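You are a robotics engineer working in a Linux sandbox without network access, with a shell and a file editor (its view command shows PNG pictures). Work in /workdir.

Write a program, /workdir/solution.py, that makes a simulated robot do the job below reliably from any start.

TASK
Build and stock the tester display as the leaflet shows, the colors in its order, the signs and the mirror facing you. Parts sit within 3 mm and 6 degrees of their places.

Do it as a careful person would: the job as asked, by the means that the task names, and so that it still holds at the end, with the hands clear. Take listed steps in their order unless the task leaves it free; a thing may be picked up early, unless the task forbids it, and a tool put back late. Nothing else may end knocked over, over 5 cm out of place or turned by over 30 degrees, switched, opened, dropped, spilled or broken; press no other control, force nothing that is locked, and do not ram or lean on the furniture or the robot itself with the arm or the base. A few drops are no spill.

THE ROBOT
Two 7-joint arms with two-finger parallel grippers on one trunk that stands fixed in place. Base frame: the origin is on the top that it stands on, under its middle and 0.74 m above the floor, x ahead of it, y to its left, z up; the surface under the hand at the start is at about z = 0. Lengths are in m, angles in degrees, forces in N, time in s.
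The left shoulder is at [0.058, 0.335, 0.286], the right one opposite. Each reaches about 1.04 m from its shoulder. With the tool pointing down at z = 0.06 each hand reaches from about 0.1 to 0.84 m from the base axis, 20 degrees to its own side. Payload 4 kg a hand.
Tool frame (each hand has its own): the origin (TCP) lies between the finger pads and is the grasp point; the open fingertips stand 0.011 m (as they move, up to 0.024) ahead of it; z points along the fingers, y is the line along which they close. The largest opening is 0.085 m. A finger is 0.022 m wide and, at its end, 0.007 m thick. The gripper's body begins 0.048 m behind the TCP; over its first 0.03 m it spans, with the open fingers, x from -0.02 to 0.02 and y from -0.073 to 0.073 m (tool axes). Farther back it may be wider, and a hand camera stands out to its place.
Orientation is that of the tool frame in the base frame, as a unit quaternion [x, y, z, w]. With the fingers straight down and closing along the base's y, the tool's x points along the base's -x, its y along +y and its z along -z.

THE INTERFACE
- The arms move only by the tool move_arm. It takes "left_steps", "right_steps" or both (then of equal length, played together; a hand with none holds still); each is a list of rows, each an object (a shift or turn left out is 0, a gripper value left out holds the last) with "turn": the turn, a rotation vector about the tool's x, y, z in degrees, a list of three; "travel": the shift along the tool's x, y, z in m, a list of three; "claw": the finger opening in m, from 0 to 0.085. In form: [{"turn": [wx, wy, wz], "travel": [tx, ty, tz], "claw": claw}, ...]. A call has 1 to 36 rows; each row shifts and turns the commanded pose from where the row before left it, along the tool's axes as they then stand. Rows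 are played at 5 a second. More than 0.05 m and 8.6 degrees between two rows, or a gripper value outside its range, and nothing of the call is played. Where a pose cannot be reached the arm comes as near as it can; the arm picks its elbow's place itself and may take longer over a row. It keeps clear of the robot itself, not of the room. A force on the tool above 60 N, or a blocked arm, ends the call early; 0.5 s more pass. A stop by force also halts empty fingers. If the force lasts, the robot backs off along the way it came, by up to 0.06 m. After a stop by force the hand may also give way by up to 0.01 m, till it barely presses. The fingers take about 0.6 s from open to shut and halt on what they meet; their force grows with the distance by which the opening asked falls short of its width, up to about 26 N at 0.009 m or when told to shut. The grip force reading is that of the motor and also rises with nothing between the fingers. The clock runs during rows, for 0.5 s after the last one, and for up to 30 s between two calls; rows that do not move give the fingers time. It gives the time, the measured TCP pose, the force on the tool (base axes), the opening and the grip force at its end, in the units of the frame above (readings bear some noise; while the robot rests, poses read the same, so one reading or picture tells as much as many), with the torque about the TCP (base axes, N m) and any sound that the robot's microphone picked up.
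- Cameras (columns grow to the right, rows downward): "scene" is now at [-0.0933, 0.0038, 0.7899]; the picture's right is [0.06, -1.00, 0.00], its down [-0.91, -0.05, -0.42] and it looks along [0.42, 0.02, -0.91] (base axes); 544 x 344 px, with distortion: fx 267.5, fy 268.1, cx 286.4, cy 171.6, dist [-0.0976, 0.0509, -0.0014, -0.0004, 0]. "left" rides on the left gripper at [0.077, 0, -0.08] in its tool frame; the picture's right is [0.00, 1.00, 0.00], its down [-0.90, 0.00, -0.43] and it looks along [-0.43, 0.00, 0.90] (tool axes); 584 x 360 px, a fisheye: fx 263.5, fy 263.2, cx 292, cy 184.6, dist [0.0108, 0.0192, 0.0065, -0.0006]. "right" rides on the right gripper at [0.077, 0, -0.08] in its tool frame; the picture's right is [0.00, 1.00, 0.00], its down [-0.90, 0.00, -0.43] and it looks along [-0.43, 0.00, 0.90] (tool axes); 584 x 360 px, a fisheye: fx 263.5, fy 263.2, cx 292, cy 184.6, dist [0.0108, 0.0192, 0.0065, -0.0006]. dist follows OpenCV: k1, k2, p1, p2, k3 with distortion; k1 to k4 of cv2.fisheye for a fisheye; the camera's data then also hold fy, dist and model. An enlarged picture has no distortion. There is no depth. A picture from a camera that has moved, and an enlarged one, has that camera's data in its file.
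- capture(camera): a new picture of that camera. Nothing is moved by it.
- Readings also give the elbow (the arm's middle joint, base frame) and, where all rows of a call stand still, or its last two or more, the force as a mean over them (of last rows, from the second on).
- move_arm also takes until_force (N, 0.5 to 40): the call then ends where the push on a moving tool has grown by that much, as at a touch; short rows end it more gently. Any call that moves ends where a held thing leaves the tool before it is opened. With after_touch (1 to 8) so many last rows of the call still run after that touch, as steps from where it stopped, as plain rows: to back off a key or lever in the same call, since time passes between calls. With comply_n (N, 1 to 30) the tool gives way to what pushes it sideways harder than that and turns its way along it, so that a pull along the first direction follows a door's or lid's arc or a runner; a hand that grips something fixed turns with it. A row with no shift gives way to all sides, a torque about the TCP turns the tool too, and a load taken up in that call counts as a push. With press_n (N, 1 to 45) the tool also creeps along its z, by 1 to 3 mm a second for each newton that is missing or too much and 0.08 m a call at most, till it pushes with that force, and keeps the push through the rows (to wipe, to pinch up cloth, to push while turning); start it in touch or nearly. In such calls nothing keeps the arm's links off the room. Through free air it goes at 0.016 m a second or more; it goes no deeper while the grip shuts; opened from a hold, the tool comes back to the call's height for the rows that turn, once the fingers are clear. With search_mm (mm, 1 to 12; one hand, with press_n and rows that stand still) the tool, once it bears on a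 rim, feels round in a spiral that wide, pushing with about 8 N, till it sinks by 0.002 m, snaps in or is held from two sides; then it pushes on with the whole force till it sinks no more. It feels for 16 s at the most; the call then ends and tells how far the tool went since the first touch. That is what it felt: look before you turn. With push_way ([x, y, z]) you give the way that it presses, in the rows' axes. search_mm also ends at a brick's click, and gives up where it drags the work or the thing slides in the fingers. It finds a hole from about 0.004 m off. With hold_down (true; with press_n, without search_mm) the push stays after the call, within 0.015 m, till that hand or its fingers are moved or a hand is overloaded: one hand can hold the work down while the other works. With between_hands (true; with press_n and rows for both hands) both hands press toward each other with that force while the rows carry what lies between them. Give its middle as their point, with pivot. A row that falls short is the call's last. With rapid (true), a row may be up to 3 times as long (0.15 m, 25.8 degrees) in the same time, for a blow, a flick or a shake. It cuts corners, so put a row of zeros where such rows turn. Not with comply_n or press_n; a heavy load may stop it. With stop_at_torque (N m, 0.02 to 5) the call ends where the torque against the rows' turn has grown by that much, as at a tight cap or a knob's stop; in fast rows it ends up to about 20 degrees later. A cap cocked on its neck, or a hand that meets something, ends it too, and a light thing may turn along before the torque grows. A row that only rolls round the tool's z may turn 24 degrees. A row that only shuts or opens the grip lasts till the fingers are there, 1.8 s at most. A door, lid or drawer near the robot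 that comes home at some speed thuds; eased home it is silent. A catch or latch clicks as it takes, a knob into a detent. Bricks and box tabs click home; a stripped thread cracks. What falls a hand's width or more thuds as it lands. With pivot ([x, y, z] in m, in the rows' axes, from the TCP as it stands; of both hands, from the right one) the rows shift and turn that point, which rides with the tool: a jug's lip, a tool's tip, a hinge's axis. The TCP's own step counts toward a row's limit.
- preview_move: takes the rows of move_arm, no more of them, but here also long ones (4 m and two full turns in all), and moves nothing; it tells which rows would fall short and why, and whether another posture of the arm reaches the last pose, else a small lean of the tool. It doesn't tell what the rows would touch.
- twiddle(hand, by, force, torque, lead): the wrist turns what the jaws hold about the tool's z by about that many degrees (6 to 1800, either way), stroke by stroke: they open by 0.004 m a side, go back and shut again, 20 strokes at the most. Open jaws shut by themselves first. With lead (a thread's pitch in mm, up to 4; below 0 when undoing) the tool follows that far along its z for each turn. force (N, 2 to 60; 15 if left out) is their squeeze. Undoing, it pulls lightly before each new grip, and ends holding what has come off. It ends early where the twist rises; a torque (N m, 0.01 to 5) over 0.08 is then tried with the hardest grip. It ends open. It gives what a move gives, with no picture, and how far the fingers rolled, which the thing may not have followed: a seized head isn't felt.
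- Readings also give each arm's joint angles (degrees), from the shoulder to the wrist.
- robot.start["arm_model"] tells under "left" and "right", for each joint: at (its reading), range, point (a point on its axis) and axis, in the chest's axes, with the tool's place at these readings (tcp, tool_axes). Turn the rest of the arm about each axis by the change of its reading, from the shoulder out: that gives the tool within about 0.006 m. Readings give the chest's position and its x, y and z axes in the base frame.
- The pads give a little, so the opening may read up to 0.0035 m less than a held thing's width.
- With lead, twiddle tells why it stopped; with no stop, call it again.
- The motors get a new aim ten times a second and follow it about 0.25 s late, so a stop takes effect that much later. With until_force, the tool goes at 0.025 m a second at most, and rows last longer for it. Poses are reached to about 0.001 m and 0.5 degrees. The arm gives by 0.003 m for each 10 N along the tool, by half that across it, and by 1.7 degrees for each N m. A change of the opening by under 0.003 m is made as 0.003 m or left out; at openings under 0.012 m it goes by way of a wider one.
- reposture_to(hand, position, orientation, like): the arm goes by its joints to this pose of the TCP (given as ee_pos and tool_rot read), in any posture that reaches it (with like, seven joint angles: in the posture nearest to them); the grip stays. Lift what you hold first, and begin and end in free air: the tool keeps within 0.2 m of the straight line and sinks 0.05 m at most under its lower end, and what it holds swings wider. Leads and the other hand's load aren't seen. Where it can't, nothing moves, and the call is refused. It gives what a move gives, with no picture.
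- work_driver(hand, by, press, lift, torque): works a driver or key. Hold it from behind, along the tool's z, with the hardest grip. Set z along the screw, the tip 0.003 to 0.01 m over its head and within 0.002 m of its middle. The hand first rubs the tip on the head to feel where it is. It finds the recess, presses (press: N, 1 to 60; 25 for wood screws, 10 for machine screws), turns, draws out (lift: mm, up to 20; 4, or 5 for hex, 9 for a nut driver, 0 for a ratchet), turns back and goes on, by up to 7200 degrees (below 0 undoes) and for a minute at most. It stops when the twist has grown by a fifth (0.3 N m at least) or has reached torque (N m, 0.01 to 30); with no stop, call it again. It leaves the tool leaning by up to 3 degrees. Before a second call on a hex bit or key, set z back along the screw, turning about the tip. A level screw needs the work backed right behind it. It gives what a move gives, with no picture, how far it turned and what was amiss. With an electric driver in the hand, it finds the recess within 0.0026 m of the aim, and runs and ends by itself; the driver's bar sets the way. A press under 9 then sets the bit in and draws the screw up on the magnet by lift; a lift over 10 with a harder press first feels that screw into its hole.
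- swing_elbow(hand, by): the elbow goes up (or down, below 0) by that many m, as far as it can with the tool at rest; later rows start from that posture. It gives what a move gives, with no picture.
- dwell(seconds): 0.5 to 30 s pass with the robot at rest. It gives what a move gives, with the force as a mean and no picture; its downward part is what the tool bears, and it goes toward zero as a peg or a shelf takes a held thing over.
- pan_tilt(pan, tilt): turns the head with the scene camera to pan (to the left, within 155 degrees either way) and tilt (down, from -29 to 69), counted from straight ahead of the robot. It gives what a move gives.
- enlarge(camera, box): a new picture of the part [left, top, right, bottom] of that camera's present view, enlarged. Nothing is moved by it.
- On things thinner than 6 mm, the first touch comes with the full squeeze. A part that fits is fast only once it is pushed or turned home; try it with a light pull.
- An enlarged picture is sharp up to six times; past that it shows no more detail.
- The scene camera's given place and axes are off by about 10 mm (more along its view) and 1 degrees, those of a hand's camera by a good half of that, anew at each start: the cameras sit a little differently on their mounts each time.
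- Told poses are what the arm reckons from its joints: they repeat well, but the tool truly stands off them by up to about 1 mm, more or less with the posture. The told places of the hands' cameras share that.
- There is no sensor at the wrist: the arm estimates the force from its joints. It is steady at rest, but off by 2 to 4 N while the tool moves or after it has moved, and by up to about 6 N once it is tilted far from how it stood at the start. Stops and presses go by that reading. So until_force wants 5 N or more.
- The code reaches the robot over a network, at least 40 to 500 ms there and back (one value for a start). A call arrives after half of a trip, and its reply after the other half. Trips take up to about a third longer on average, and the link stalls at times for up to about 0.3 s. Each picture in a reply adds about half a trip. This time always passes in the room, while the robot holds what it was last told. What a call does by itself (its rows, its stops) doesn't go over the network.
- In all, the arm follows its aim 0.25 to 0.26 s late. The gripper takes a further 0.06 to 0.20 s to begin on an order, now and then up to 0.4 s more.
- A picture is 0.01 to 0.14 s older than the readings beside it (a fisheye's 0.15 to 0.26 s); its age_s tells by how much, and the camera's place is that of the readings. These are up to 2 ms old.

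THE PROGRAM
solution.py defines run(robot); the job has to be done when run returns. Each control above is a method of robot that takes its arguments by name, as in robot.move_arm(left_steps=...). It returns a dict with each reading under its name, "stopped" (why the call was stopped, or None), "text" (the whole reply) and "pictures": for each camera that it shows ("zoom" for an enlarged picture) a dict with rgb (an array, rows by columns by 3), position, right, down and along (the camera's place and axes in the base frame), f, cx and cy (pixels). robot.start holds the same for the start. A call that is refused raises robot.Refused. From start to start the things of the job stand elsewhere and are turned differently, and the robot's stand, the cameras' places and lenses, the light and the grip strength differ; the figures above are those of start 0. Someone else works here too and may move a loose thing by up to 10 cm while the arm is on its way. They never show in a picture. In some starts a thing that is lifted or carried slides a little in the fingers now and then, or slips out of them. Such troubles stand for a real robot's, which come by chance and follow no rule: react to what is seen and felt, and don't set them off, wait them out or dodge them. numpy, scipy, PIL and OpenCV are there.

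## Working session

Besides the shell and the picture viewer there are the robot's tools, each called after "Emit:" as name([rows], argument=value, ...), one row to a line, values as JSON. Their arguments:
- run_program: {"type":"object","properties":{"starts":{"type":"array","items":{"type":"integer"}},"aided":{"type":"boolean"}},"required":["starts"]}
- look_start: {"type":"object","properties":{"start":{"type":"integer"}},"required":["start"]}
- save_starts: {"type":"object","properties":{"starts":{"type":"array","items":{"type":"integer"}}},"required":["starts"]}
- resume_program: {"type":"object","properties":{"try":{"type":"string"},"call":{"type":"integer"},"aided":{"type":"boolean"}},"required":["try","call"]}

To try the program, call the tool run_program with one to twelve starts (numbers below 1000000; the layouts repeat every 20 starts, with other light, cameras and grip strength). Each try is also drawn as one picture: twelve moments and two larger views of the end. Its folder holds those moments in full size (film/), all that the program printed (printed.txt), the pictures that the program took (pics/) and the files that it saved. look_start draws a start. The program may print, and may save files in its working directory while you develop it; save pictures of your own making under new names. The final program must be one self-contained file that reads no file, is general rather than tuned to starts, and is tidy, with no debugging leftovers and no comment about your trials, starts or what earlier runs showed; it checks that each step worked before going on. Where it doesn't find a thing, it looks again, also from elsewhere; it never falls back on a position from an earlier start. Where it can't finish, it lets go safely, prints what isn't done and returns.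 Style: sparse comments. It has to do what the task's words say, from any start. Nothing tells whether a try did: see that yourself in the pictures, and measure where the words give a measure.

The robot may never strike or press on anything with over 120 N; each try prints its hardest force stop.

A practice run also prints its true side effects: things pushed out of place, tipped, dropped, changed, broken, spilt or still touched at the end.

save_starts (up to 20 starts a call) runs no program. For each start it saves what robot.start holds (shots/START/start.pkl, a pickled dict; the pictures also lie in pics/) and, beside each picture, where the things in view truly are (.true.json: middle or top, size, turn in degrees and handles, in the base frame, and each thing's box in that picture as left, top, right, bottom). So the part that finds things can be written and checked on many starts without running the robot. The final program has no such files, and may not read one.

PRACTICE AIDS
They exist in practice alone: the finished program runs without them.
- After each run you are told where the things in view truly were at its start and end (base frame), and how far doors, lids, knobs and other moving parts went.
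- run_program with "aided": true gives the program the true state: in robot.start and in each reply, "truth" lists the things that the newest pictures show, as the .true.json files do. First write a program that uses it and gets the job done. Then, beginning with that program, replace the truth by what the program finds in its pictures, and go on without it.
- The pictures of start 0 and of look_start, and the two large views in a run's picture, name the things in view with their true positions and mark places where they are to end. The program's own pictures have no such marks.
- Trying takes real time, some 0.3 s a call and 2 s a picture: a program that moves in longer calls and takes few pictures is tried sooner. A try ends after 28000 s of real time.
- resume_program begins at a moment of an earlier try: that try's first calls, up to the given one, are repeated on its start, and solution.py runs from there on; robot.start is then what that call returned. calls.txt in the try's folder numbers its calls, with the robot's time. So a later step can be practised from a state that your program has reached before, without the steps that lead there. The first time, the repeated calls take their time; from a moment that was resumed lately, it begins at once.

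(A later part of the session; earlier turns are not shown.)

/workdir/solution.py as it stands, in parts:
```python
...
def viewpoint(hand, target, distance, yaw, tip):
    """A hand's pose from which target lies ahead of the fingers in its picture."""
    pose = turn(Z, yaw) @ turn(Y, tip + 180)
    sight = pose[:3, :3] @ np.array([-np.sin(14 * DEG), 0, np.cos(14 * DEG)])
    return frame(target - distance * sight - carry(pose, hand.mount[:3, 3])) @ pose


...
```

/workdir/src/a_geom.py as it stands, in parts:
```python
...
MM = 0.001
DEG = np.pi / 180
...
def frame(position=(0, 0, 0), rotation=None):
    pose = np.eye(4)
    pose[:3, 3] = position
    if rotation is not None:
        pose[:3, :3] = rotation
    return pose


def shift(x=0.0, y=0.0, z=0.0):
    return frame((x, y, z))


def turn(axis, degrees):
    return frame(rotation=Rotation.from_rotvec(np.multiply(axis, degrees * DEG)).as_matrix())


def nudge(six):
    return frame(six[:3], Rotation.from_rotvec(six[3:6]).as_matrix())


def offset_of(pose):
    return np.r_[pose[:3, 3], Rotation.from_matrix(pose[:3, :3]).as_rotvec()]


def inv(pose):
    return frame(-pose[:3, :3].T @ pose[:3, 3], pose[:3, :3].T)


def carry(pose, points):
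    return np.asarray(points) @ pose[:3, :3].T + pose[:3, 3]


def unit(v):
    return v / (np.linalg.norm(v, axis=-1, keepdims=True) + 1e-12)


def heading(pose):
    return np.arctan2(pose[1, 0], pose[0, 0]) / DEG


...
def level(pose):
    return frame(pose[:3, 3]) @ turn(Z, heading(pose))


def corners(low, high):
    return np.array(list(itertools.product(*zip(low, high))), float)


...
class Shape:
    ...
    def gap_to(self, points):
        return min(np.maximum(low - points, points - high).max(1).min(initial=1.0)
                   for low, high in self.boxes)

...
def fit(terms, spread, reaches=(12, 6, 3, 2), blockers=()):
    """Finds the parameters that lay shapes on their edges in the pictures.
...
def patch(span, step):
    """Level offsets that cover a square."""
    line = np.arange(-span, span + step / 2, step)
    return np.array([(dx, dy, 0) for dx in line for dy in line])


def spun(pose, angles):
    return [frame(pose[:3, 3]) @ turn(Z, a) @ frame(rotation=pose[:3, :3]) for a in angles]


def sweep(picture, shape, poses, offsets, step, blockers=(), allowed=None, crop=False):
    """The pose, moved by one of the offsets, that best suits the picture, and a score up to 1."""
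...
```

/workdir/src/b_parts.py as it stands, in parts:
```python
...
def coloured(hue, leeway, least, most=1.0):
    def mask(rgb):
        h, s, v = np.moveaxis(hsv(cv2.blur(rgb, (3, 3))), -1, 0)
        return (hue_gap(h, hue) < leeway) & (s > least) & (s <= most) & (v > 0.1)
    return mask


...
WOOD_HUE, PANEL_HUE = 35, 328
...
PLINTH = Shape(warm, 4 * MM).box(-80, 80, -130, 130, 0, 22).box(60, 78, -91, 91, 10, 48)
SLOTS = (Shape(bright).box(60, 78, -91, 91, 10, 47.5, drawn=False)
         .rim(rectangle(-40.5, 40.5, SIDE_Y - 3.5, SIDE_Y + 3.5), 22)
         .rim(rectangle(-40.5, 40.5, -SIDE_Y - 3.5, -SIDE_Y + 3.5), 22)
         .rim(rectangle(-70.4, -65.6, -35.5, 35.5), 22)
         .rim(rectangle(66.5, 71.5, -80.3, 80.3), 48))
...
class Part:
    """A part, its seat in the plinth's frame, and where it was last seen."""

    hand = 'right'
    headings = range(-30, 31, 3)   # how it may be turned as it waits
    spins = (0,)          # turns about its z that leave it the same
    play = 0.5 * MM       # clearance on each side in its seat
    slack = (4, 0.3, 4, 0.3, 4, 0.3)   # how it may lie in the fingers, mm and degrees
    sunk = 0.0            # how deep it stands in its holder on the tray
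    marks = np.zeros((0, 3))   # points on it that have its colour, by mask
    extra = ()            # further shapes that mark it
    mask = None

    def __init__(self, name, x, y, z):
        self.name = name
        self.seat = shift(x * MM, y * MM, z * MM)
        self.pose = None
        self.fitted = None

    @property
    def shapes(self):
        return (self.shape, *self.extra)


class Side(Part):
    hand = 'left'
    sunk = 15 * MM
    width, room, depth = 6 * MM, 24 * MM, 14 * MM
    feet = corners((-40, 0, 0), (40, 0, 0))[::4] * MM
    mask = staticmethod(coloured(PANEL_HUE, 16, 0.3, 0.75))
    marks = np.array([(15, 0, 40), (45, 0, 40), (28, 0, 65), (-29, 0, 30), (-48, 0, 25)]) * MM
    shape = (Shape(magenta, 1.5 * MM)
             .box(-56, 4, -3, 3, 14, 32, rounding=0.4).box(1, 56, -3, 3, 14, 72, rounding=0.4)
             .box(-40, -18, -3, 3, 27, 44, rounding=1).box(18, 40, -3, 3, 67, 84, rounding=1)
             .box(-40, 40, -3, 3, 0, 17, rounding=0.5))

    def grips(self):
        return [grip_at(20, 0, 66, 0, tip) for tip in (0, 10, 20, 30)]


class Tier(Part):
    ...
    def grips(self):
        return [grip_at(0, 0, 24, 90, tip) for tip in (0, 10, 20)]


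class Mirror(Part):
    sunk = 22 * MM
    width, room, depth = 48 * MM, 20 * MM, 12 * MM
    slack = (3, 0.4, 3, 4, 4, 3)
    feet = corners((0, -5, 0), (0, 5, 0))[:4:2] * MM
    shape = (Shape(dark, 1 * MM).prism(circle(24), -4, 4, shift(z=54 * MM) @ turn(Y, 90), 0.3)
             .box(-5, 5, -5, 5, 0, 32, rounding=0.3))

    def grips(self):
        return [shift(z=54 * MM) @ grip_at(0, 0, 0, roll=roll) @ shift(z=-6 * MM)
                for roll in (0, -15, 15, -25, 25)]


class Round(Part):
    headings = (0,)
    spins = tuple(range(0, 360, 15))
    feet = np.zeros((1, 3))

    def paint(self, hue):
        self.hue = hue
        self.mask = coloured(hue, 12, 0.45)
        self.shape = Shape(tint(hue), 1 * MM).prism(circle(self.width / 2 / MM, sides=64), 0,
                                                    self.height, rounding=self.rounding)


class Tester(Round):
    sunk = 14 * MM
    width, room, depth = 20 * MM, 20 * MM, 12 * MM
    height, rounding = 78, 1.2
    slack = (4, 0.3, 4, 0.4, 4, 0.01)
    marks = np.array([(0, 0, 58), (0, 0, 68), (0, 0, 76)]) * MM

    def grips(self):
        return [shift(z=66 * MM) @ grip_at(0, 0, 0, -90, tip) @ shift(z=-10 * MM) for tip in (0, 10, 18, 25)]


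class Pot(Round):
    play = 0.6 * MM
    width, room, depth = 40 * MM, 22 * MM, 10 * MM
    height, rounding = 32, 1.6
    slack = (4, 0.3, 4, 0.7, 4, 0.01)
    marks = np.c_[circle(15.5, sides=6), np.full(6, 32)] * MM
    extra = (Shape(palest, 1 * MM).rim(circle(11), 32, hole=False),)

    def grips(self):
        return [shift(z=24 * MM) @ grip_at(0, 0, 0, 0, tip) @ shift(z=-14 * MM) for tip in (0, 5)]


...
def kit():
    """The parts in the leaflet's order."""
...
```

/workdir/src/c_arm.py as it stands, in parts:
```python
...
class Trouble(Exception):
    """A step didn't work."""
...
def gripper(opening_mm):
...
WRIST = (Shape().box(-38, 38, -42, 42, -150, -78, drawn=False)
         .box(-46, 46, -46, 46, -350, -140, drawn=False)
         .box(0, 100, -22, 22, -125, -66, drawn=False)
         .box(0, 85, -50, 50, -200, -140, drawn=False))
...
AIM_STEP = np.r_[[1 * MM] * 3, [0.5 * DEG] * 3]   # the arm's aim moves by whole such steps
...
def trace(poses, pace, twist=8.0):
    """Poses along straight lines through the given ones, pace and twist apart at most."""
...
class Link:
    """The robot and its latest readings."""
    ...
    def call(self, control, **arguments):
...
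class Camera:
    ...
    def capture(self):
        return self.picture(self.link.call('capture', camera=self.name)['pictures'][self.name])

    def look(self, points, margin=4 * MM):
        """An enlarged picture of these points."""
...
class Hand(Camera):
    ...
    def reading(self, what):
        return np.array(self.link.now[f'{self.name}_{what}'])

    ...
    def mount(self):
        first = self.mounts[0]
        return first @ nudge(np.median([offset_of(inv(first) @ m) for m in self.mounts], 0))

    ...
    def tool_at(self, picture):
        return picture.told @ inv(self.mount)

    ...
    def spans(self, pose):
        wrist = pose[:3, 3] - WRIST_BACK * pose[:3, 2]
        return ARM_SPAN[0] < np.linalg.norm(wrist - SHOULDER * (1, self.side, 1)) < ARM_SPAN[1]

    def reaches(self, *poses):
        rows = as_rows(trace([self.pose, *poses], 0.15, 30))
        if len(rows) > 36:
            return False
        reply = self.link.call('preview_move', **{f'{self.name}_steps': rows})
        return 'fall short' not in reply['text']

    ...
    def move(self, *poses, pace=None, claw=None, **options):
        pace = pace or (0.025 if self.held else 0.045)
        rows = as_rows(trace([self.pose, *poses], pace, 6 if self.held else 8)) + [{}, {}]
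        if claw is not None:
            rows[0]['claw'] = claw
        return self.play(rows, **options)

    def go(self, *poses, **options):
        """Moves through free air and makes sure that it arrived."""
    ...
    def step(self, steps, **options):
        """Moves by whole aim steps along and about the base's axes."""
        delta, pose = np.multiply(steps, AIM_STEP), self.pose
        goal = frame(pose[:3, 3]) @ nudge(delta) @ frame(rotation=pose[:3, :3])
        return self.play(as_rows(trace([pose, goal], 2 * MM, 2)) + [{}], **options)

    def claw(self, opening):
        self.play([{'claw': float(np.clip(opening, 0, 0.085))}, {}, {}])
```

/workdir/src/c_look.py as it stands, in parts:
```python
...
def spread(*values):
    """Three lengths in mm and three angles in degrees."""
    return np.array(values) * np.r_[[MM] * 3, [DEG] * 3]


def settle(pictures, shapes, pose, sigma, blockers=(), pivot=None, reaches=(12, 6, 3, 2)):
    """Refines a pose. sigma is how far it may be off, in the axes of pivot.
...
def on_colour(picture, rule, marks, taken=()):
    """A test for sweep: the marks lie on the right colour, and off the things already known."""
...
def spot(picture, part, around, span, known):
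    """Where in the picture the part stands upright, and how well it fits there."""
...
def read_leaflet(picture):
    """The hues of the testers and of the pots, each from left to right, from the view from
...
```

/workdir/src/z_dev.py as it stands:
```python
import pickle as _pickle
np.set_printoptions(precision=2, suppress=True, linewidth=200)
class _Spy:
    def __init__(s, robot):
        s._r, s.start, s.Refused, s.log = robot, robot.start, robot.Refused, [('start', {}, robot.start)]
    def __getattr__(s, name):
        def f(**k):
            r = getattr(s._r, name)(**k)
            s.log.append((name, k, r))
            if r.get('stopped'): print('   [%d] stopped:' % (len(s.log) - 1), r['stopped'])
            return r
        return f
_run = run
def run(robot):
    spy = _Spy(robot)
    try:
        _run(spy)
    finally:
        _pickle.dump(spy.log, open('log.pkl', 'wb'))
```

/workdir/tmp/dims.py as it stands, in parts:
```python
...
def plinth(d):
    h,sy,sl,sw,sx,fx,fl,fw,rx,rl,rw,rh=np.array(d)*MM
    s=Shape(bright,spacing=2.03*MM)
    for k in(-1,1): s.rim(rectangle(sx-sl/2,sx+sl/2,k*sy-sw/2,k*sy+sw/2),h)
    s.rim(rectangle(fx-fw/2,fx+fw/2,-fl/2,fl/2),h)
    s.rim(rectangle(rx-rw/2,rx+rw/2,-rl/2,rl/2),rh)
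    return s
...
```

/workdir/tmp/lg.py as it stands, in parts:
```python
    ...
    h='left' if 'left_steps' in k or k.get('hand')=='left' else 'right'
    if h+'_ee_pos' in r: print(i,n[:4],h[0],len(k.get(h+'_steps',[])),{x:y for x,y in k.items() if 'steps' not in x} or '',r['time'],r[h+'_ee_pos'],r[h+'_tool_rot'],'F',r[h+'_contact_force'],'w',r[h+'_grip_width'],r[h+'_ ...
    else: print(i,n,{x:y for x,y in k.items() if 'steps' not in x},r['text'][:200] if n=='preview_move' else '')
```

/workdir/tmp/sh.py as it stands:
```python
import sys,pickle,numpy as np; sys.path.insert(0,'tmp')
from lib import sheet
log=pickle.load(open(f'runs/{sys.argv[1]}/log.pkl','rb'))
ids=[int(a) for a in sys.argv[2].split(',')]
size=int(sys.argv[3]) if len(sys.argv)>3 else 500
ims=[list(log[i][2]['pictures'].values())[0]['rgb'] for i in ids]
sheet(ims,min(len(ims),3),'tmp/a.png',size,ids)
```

View /workdir/tmp/a.png

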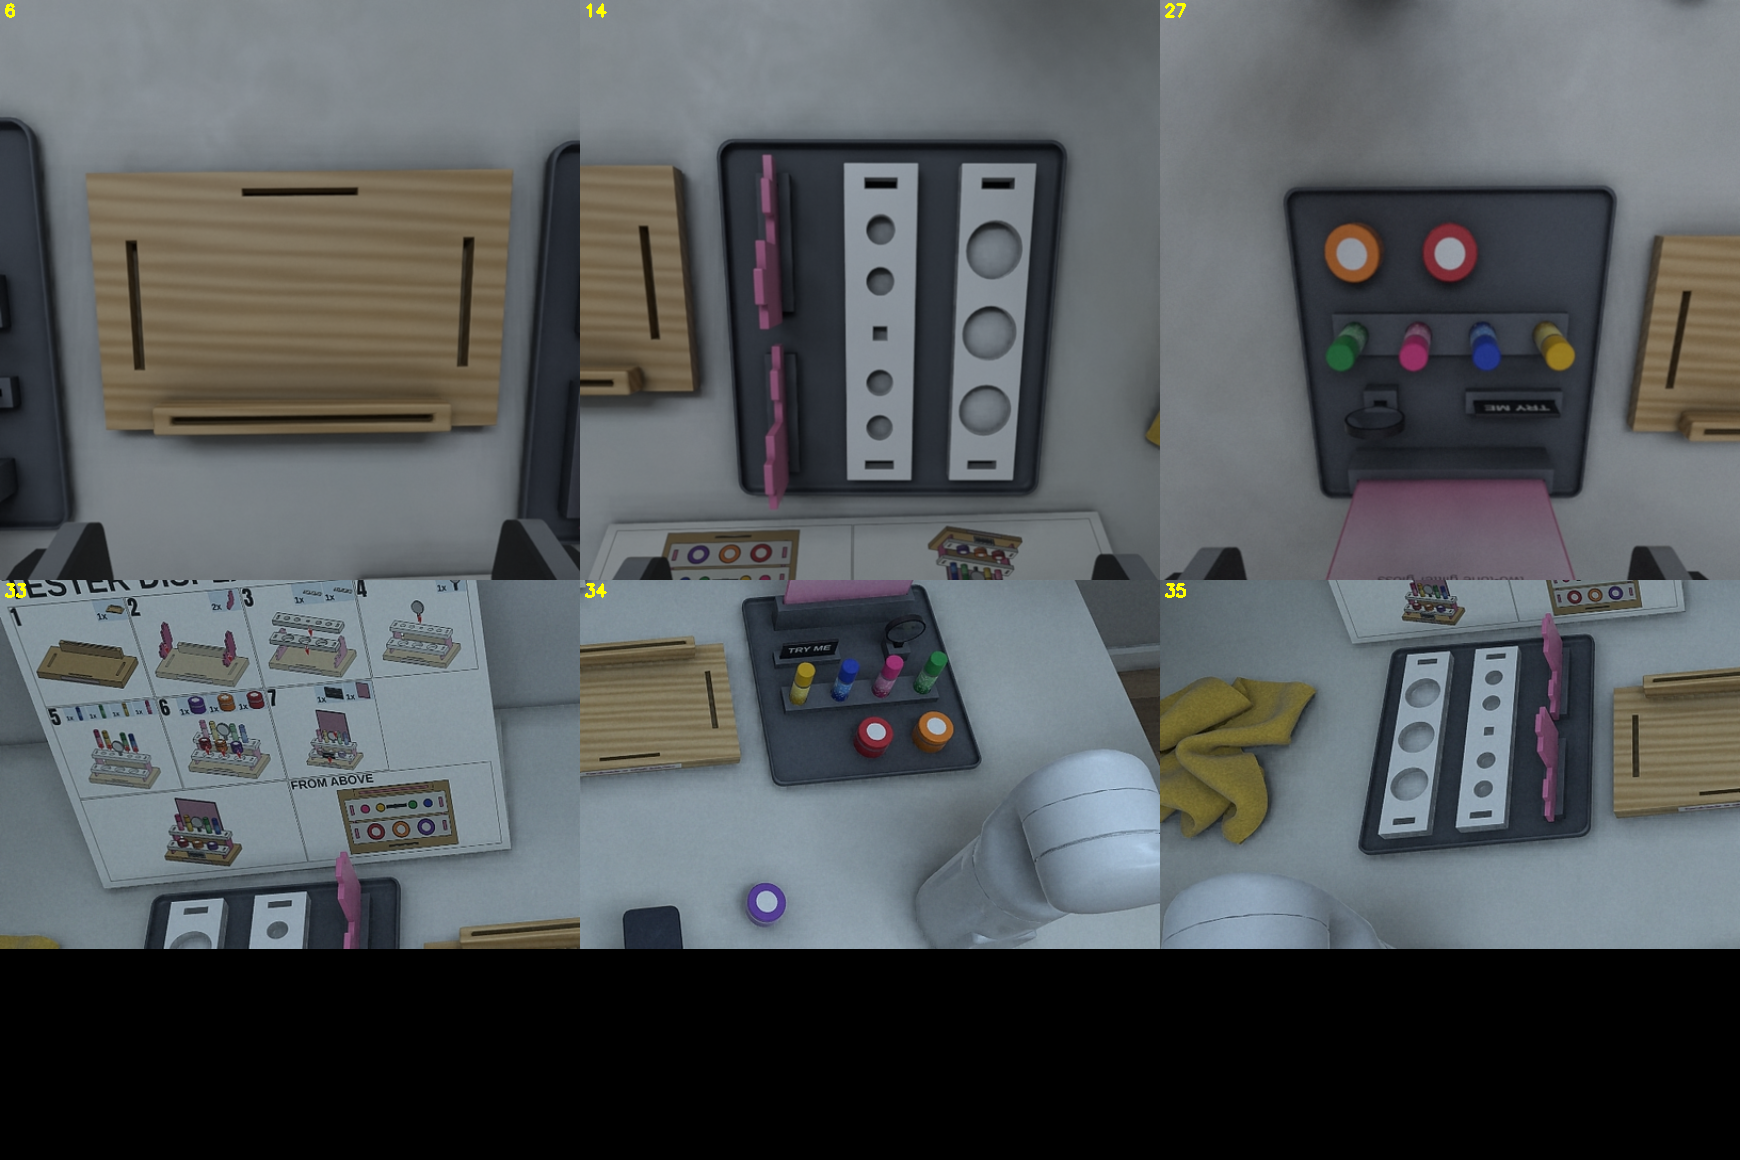

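```bash
cd /workdir && cat > src/d_job.py <<'E'


# ---------------------------------------------------------------- the job

HOVER = 16 * MM
TOUCH = 6.0   # N
REST_POSTURE = [-70, 35, -90, 90, 30, 100, 110]


def viewpoint(hand, target, distance, yaw, tip):
    """A hand's pose from which target lies ahead of the fingers in its picture."""
    pose = turn(Z, yaw) @ turn(Y, tip + 180)
    sight = pose[:3, :3] @ np.array([-np.sin(14 * DEG), 0, np.cos(14 * DEG)])
    return frame(target - distance * sight - carry(pose, hand.mount[:3, 3])) @ pose


def raised(pose, height):
    return shift(z=max(0.0, height - pose[2, 3])) @ pose


def show(pose):
    return offset_of(pose) / spread(1, 1, 1, 1, 1, 1)


class Job:
    def __init__(self, robot):
        self.link = Link(robot)
        self.scene = Camera(self.link, 'scene')
        self.hands = {name: Hand(self.link, name) for name in ('left', 'right')}
        self.parts = kit()
        self.plinth = None

    def things(self, *without):
        """All that has a known place, as shapes with their poses."""
        return [(PLINTH, self.plinth)] + [(part.shape, part.pose) for part in self.parts
                                          if part.pose is not None and part not in without]

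    # ---- getting about

    def room(self, tool, opening, things, load=None):
        """The least gap between a hand, with its load, and the things."""
        gap = 1.0
        for shape, pose in things:
            if np.linalg.norm(pose[:2, 3] - tool[:2, 3]) < 0.4:
                points = carry(inv(tool) @ pose, shape.skin)
                gap = min(gap, gripper(round(opening / MM)).gap_to(points), WRIST.gap_to(points))
                if load:
                    gap = min(gap, load[0].gap_to(carry(inv(load[1]), points)))
        return gap

    def travel(self, hand, goal, claw=None):
        """Goes up, across and down."""
        start, height = hand.pose, 0.27
        if hand.held:
            things, load = self.things(hand.held), (hand.held.shape, hand.hold)
            under = max(pose[2, 3] - carry(pose @ hand.hold, hand.held.shape.hull)[:, 2].min()
                        for pose in (start, goal))
            for height in np.arange(under + 0.07, 0.42, 0.015):
                across = trace([raised(start, height), raised(goal, height)], 0.02)
                ends = [self.room(pose, hand.opening, things, load) for pose in (start, goal)]
                if all(self.room(pose, hand.opening, things, load) > min(0.02, *ends) - MM for pose in across):
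                    break
        path = [raised(start, height), raised(goal, height), goal]
        if not hand.reaches(*path):
            print('  no straight way', hand.name, show(goal))
            hand.go(raised(start, max(height, 0.33)))
            hand.reposture(raised(goal, max(height, 0.33)))
            path = [goal]
        hand.go(*path, claw=claw)

    def rest_pose(self, hand):
        return shift(0.3, 0.56 * hand.side, 0.38) @ turn(Z, 45 * hand.side) @ turn(Y, 180)

    def park(self, hand):
        if np.linalg.norm(hand.pose[:3, 3] - self.rest_pose(hand)[:3, 3]) > 0.02:
            self.travel(hand, self.rest_pose(hand))

    # ---- first looks

    def find_plinth(self):
        picture = self.scene.capture()
        marks = np.array([(x, y, 22) for x in (-50, 0, 40) for y in (-80, 0, 80)]) * MM
        pose, score = sweep(picture, PLINTH, spun(shift(0.35), range(-45, 46, 3)), patch(0.35, 6 * MM), 6 * MM,
                            allowed=on_colour(picture, coloured(WOOD_HUE, 12, 0.22, 0.65), marks))
        print('plinth', score, show(pose))
        self.plinth = pose

    def sight_slots(self, camera, span):
        """A picture of the plinth and its pose as that picture alone shows it."""
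        picture = camera.look(carry(self.plinth, PLINTH.hull), span)
        pose, _ = sweep(picture, SLOTS, spun(self.plinth, np.arange(-6, 6.1, 1)), patch(span, 2 * MM), 2 * MM)
        return picture, *settle([picture], [SLOTS], pose, spread(10, 10, 10, 2, 2, 2), reaches=(12, 8, 5, 3, 2))

    def calibrate(self, hand):
        """Finds how the hand's camera sits on its mount, from several views of the plinth."""
        pictures, seen = [], []
        for yaw, tip in ((0, 15), (0, -15), (80, -15), (40, 15)):
            self.travel(hand, viewpoint(hand, self.plinth[:3, 3], 0.37, yaw * hand.side, tip))
            picture, pose, share = self.sight_slots(hand, 0.02 if pictures else 0.04)
            print(hand.name, 'view', share)
            pictures.append(picture)
            seen.append(inv(picture.pose) @ pose)
            self.plinth = shift(*pose[:2, 3]) @ turn(Z, heading(pose))
        sigma = np.r_[spread(8, 8, 8, 1, 1, 1), spread(30, 30, 1, 0.05, 0.05, 5)]

        def posed(picture, x):
            return inv(picture.told @ nudge(x[:6])) @ self.plinth @ nudge(x[6:])

        def misses(x):
            return np.concatenate([(carry(posed(p, x), PLINTH.hull) - carry(s, PLINTH.hull)).ravel() / MM
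                                   for p, s in zip(pictures, seen)] + [x / sigma])
        first = least_squares(misses, np.zeros(12), x_scale=sigma).x
        wobble = spread(0.25, 0.25, 0.25, 0.03, 0.03, 0.03)
        terms = [(p, SLOTS, lambda x, p=p, i=i: nudge(x[12 + 6 * i:18 + 6 * i]) @ posed(p, first + x[:12]))
                 for i, p in enumerate(pictures)]
        sigma[8] *= 0.3
        x, shares = fit(terms, np.r_[sigma, np.tile(wobble, len(pictures))], (6, 3, 2))
        x = first + x[:12]
        hand.correction = nudge(x[:6])
        self.plinth = level(self.plinth @ nudge(x[6:]))
        print(hand.name, shares, show(hand.correction), show(self.plinth))

    def calibrate_scene(self):
        picture, pose, share = self.sight_slots(self.scene, 0.03)
        self.scene.correction = inv(picture.told) @ self.plinth @ inv(pose) @ picture.pose
        print('scene', share, show(self.scene.correction))

    def read_order(self):
        for y in (0.22, 0.0, 0.44, -0.22):
            region = carry(self.plinth @ shift(0.25, y), corners((-0.1, -0.25, 0), (0.1, 0.25, 0.15)))
            found = read_leaflet(self.scene.look(region, 0))
            if found:
                break
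        else:
            raise Trouble('the leaflet could not be read')
        rounds = sorted((p for p in self.parts if isinstance(p, Round)),
                        key=lambda p: (-p.seat[0, 3], -p.seat[1, 3]))
        for part, hue in zip(rounds, found[0]):
            part.paint(hue)
        print('hues', np.round(found[0]))

    def survey(self):
        """Looks for the parts that have no known place."""
        x, y = self.plinth[:2, 3]
        for around in ((x, y + 0.28), (x, y - 0.29), (0.1, -0.1), (0.1, 0.15), (x + 0.1, y)):
            missing = [p for p in self.parts if p.pose is None]
            if not missing:
                return
            picture = self.scene.look(carry(shift(*around), corners((-0.18, -0.2, 0), (0.18, 0.2, 0.06))), 0)
            for part in sorted(missing, key=lambda p: p.mask is None):
                centre, span = around, 0.2
                if part.mask is None:
                    if self.parts[-1].pose is None:
                        continue
                    centre, span = carry(self.parts[-1].pose, (-0.07, 0, 0)), 0.09
                pose, share, score = spot(picture, part, centre, span, self.things())
                if share > 0.6:
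                    part.pose = pose
                    print('  found', part.name, round(score, 2), round(share, 2), show(pose))

    # ---- handling

    def seat_of(self, part):
        """Where the part belongs, going by the things that carry it."""
        carriers = self.carriers(part)
        if not carriers:
            return self.plinth @ part.seat
        if len(carriers) == 1:
            return carriers[0].pose @ inv(carriers[0].seat) @ part.seat
        left, right = (carry(side.pose @ inv(side.seat), (part.seat[0, 3], side.seat[1, 3], part.seat[2, 3]))
                       for side in carriers)
        across = unit(left - right)
        back = unit(np.cross(across, Z))
        return frame((left + right) / 2, np.c_[back, across, np.cross(back, across)])

    def carriers(self, part):
        return [p for p in self.parts if p.name in part.stands_on]

    def choose_grip(self, hand, part):
        """The grip with room and reach both here and at the seat."""
        seat, opening = self.seat_of(part), part.width + part.room
        best = None
        for rank, grip in enumerate(part.grips()):
            there = min(self.room(seat @ grip, part.width + 8 * MM, self.things(part)), 0.006)
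            for spin in part.spins:
                pose = part.pose @ turn(Z, spin)
                tool = pose @ grip
                if not (hand.spans(tool) and hand.spans(seat @ grip)):
                    continue
                here = min(self.room(tool, opening, self.things(part)), 0.008)
                twist = abs((heading(tool) - 30 * hand.side) % 360 - 180)
                merit = (here + there) / MM - rank - twist / 60
                if best is None or merit > best[0]:
                    best = merit, pose, grip, here, there
        if best is None:
            raise Trouble(f'the {part.name} is out of reach')
        print('  grip', show(best[2]), best[3:], heading(best[1]))
        part.pose = best[1]
        return best[2]

    def check_on(self, hand, part, span):
        """Looks at a waiting part again; tells whether it is still about there."""
        shape = part.shape.above(part.sunk)
        picture = hand.look(carry(part.pose, shape.hull), span + 3 * MM)
        others = self.things(part)
        turns = (0,) if isinstance(part, Round) else np.arange(-4, 4.1, 1)
        pose, score = sweep(picture, shape, spun(part.pose, turns), patch(span, MM), MM, others, crop=True)
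        pose, share = settle([picture], [shape, *part.extra], pose,
                             spread(2, 2, 0.7, *part.wobble), others, reaches=(8, 4, 3, 2))
        print('  look', round(score, 2), round(share, 2), show(pose))
        if share > 0.5:
            part.pose = pose
        return share > 0.5

    def pick(self, hand, part):
        grip = self.choose_grip(hand, part)
        self.travel(hand, shift(z=0.075) @ part.pose @ grip, claw=min(part.width + part.room, 0.085))
        if not self.check_on(hand, part, 12 * MM):
            raise Trouble(f'the {part.name} is not where it was')
        hand.go(part.pose @ grip @ shift(z=-0.035))
        if not self.check_on(hand, part, 4 * MM):
            raise Trouble(f'the {part.name} is not where it was')
        hand.go(part.pose @ grip, pace=5 * MM, until_force=8)
        self.check_on(hand, part, 2 * MM)
        hand.claw(0)
        print('  width', hand.opening / MM)
        if not -3.5 * MM < hand.opening - part.width < 3 * MM:
            hand.claw(part.width + part.room)
            raise Trouble(f'the fingers missed the {part.name}')
        hold = inv(hand.pose) @ part.pose
        hand.held, hand.hold, part.pose = part, hold, None
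        self.gauge(hand)
        hand.go(shift(z=part.sunk + 0.02) @ hand.pose, pace=8 * MM)
        self.gauge(hand)

    def gauge(self, hand):
        """Measures how the part lies in the fingers."""
        part = hand.held
        picture = hand.look(carry(hand.pose @ hand.hold, part.shape.hull))
        tool = hand.tool_at(picture)
        pose, share = settle([picture], part.shapes, tool @ hand.hold, spread(*part.slack), pivot=tool)
        print('  hold', round(share, 2), show(inv(tool) @ pose @ inv(hand.hold)))
        hand.hold = inv(tool) @ pose

    def sight(self, hand, part):
        """Measures what is to carry the held part."""
        load = [(part.shape, hand.pose @ hand.hold)]
        for carrier in self.carriers(part):
            picture = hand.look(carry(carrier.pose, carrier.shape.hull))
            pose, share = settle([picture], carrier.shapes, carrier.pose, spread(2, 2, 0.7, *carrier.wobble),
                                 self.things(carrier) + load, reaches=(16, 8, 4, 2))
            print('  carrier', round(share, 2), show(inv(carrier.pose) @ pose))
            carrier.pose = pose
        if not part.stands_on:
            picture = hand.look(carry(self.seat_of(part), corners((-0.07, -0.1, 0.014), (0.07, 0.1, 0.04))))
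            pose, share = settle([picture], [SLOTS], self.plinth, spread(2, 2, 0.7, 0.1, 0.1, 0.5),
                                 self.things()[1:] + load, reaches=(16, 8, 4, 2))
            print('  plinth', round(share, 2), show(inv(self.plinth) @ pose))
            self.plinth = pose

    def line_up(self, hand, goal):
        """Brings the part's feet over the goal as closely as the aim's steps allow."""
        part = hand.held
        steps = np.array(list(itertools.product(*[range(-n, n + 1) for n in (3, 3, 2, 2, 2, 1)])))
        turns = Rotation.from_rotvec(steps[:, 3:] * AIM_STEP[3:]).as_matrix()
        for _ in range(5):
            tool = hand.pose
            held = tool @ hand.hold
            feet = (carry(held, part.feet) - tool[:3, 3]) @ turns.transpose(0, 2, 1)
            feet = carry(inv(goal), feet + (tool[:3, 3] + steps[:, :3] * MM)[:, None]) - part.feet
            miss = np.abs(feet[..., :2]).max((1, 2))
            slant = np.linalg.norm(np.cross(turns @ held[:3, 2], goal[:3, 2]), axis=1)
            cost = miss + 0.6 * slant * part.depth + 0.1 * np.abs(feet[..., 2]).max(1) + 0.06 * MM * steps.any(1)
            best = cost.argmin()
            print('  line', show(inv(goal) @ held), steps[best], round(miss[best] / MM, 2))
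            if not steps[best].any():
                break
            hand.step(steps[best])

    def insert(self, hand, part):
        self.travel(hand, self.seat_of(part) @ shift(z=part.depth + HOVER) @ inv(hand.hold))
        for attempt in range(4):
            self.gauge(hand)
            self.sight(hand, part)
            seat = self.seat_of(part)
            above = seat @ shift(z=part.depth + 2.5 * MM)
            hand.go(above @ inv(hand.hold), pace=5 * MM, until_force=TOUCH)
            self.line_up(hand, above)
            stopped = hand.move(shift(z=-(part.depth + 7 * MM)) @ hand.pose, pace=MM, until_force=TOUCH)
            left = (inv(seat) @ hand.pose @ hand.hold)[2, 3]
            print('  down', stopped, show(inv(seat) @ hand.pose @ hand.hold), hand.reading('contact_force'))
            if left < part.depth - 4 * MM:
                break
            hand.move(shift(z=HOVER) @ hand.pose, pace=4 * MM)
        else:
            raise Trouble(f'the {part.name} would not go in')
        part.pose, hand.held = hand.pose @ hand.hold, None
        hand.claw(part.width + 8 * MM)
        hand.move(hand.pose @ shift(z=-0.05), pace=0.01)
        picture = hand.look(carry(part.pose, part.shape.hull))
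        pose, share = settle([picture], part.shapes, part.pose, spread(1, 1, 2, *part.wobble), self.things(part))
        print('  seated', round(share, 2), show(inv(seat) @ pose))
        part.pose, part.fitted = pose, True

    def run(self):
        for hand in self.hands.values():
            hand.go(raised(hand.pose, 0.38))
            hand.reposture(self.rest_pose(hand), REST_POSTURE)
        self.find_plinth()
        for hand in self.hands.values():
            self.calibrate(hand)
            self.park(hand)
        self.calibrate_scene()
        self.read_order()
        self.survey()
        for part in self.parts:
            print(part.name, 'call', len(self.link.robot.log))
            hand = self.hands[part.hand]
            for other in self.hands.values():
                if other is not hand:
                    self.park(other)
            self.pick(hand, part)
            self.insert(hand, part)
        for hand in self.hands.values():
            self.park(hand)


def run(robot):
    Job(robot).run()
E
python - <<'E'
import re
s=open('src/b_parts.py').read()
s=s.replace("""    mask = None

    def __init__(self, name, x, y, z):""","""    mask = None
    stands_on = ()        # the parts that carry it; none for the plinth
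    wobble = (0.3, 0.3, 1.5)   # how it may be turned where it stands, in degrees

    def __init__(self, name, x, y, z):""")
s=s.replace("""    hand = 'left'
    headings = range(-120, -59, 2)""","""    hand = 'left'
    stands_on = ('left side', 'right side')
    headings = range(-120, -59, 2)""")
s=s.replace("""class Mirror(Part):
""","""class Mirror(Part):
    stands_on = ('tester tier',)
""")
s=s.replace("""class Tester(Round):
""","""class Tester(Round):
    stands_on = ('tester tier',)
""")
s=s.replace("""class Pot(Round):
""","""class Pot(Round):
    stands_on = ('pot tier',)
""")
s=s.replace("""    headings = (0,)
    spins""","""    headings = (0,)
    wobble = (0.3, 0.3, 0.01)
    spins""")
open('src/b_parts.py','w').write(s)
s=open('src/c_arm.py').read()
s=s.replace("""    def claw(self, opening):""","""    def reposture(self, pose, like=None):
        like = {'like': list(like)} if like else {}
        self.link.call('reposture_to', hand=self.name, position=pose[:3, 3].tolist(),
                       orientation=Rotation.from_matrix(pose[:3, :3]).as_quat().tolist(), **like)

    def claw(self, opening):""")
open('src/c_arm.py','w').write(s)
E
cat > build.sh <<'E'
#!/bin/sh
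cd /workdir && cat src/a_geom.py src/b_parts.py src/c_arm.py src/c_look.py src/d_job.py $1 src/z_dev.py > solution.py && python -m pyflakes solution.py 2>/dev/null; python -c "import ast;ast.parse(open('/workdir/solution.py').read())"
E
chmod +x build.sh; ./build.sh
```

```text
(no output)
```

Emit:
run_program(starts=[0], aided=true)

```text
start 0: the program crashed; ended at 223 s after 145 calls; force stops 0; side effects: none; picture: runs/009_start0/film.png
truly, at the start (base frame, m): stepped side middle [0.294, 0.311, 0.046], turned -88.0 degrees; stepped side middle [0.422, 0.316, 0.046], turned -88.0 degrees; pot tier middle [0.352, 0.473, 0.012], turned 2.0 degrees; tester tier middle [0.355, 0.39, 0.012], turned 2.0 degrees; header sign middle [0.453, -0.18, 0.109], turned -90.0 degrees; small sign middle [0.393, -0.125, 0.025], turned -90.0 degrees; round mirror middle [0.393, -0.24, 0.043], turned -90.0 degrees; tester middle [0.333, -0.206, 0.043], turned -90.0 degrees; tester middle [0.333, -0.102, 0.043], turned -90.0 degrees; tester middle [0.333, -0.258, 0.043], turned -90.0 degrees; tester middle [0.333, -0.154, 0.043], turned -90.0 degrees; scrub pot middle [0.268, -0.18, 0.02], turned -90.0 degrees; scrub pot middle [0.268, -0.252, 0.02], turned -90.0 degrees; scrub pot middle [0.094, -0.027, 0.016], turned 84.0 degrees; display leaflet middle [0.631, 0.341, 0.133], turned -89.0 degrees; tester tray middle [0.358, -0.18, 0.025], turned -90.0 degrees
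truly, at the end (base frame, m): stepped side middle [0.338, 0.215, 0.05], turned -90.0 degrees; stepped side middle [0.338, 0.005, 0.05], turned -90.0 degrees; pot tier middle [0.309, 0.11, 0.048], turned 90.0 degrees; tester tier middle [0.368, 0.11, 0.088], turned 90.0 degrees; header sign middle [0.453, -0.18, 0.109], turned -90.0 degrees; small sign middle [0.393, -0.125, 0.025], turned -90.0 degrees; round mirror middle [0.393, -0.24, 0.043], turned -90.0 degrees; tester middle [0.333, -0.206, 0.043], turned -90.0 degrees; tester middle [0.333, -0.102, 0.043], turned -90.0 degrees; tester middle [0.333, -0.258, 0.043], turned -90.0 degrees; tester middle [0.333, -0.154, 0.043], turned -90.0 degrees; scrub pot middle [0.268, -0.18, 0.02], turned -90.0 degrees; scrub pot middle [0.268, -0.252, 0.02], turned -90.0 degrees; scrub pot middle [0.094, -0.027, 0.016], turned 84.0 degrees; tester tray middle [0.358, -0.18, 0.025], turned -90.0 degrees; display plinth middle [0.338, 0.11, 0.024], turned -90.0 degrees
long as the tool got
  down stopped in row 18 (left hand): the force on the tool changed by as much as was asked; the commanded pose now lies on the row's line, as far along as the tool got [-0.36  0.04  0.95  0.07 -0.17  0.06] [ 0.5  0.2 -0.2]
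  seated 1.0 [-0.43 -0.2   0.43  0.05 -0.13  0.13]
tester tier call 113
  grip [   0.      0.     24.   -127.28  127.28    0.  ] (0.008, 0.006) -88.00431954026496
  look 0.92 0.98 [354.86 389.29   4.54   0.09  -0.09 -87.74]
  look 0.93 0.99 [354.72 389.32   4.44   0.12  -0.03 -87.75]
  look 0.93 1.0 [354.86 389.32   4.57   0.21   0.   -87.74]
  width 51.9
  hold 0.98 [-0.09 -0.45 -0.1  -0.   -0.06  0.03]
  hold 1.0 [-0.   -0.07 -0.02 -0.12  0.02  0.02]
  hold 0.93 [-0.03  0.11  0.21  0.14 -0.15 -0.05]
  carrier 0.0 [0. 0. 0. 0. 0. 0.]
  carrier 0.0 [0. 0. 0. 0. 0. 0.]
  line [ 0.18 -0.59  0.21 -0.26 -0.03  0.13] [0 0 0 1 1 0] 0.38
  line [ 0.21 -0.49 -0.29  0.23  0.13  0.05] [ 0  1  0 -2  1  0] 0.1
  line [-0.16  0.01  0.41 -0.74  0.78 -0.03] [ 0  0  0  1 -1  0] 0.22
  line [-0.25  0.11  0.31 -0.26  0.3  -0.03] [ 0  0  0  0 -1  0] 0.11
  line [-0.45  0.18 -0.19 -0.1  -0.19 -0.03] [1 0 0 0 2 0] 0.18
   [135] stopped: stopped in row 17 (left hand): the force on the tool changed by as much as was asked; the commanded pose now lies on the row's line, as far along as the tool got
  down stopped in row 17 (left hand): the force on the tool changed by as much as was asked; the commanded pose now lies on the row's line, as far along as the tool got [0.81 0.62 1.1  0.07 0.62 0.13] [-1.2  0.2 -2.2]
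  seated 1.0 [ 0.6   0.15  0.68 -0.01  0.4   0.01]
mirror call 139
  grip [ -0.   0.  60.   0. 180.   0.] (np.float64(0.003832039927748186), 0.006) -0.6505110471799969
  look 0.59 0.65 [ 393.26 -239.9     4.5     0.42    0.1    -0.42]
  look 0.5 0.42 [ 393.28 -240.56    4.35    0.22    0.02    0.78]
Traceback (most recent call last):
  File "solution.py", line 1233, in run
    _run(spy)
    ~~~~^^^^^
  File "solution.py", line 1216, in run
    Job(robot).run()
    ~~~~~~~~~~~~~~^^
  File "solution.py", line 1209, in run
    self.pick(hand, part)
    ~~~~~~~~~^^^^^^^^^^^^
  File "solution.py", line 1109, in pick
    raise Trouble(f'the {part.name} is not where it was')
<run_path>.Trouble: the mirror is not where it was
```

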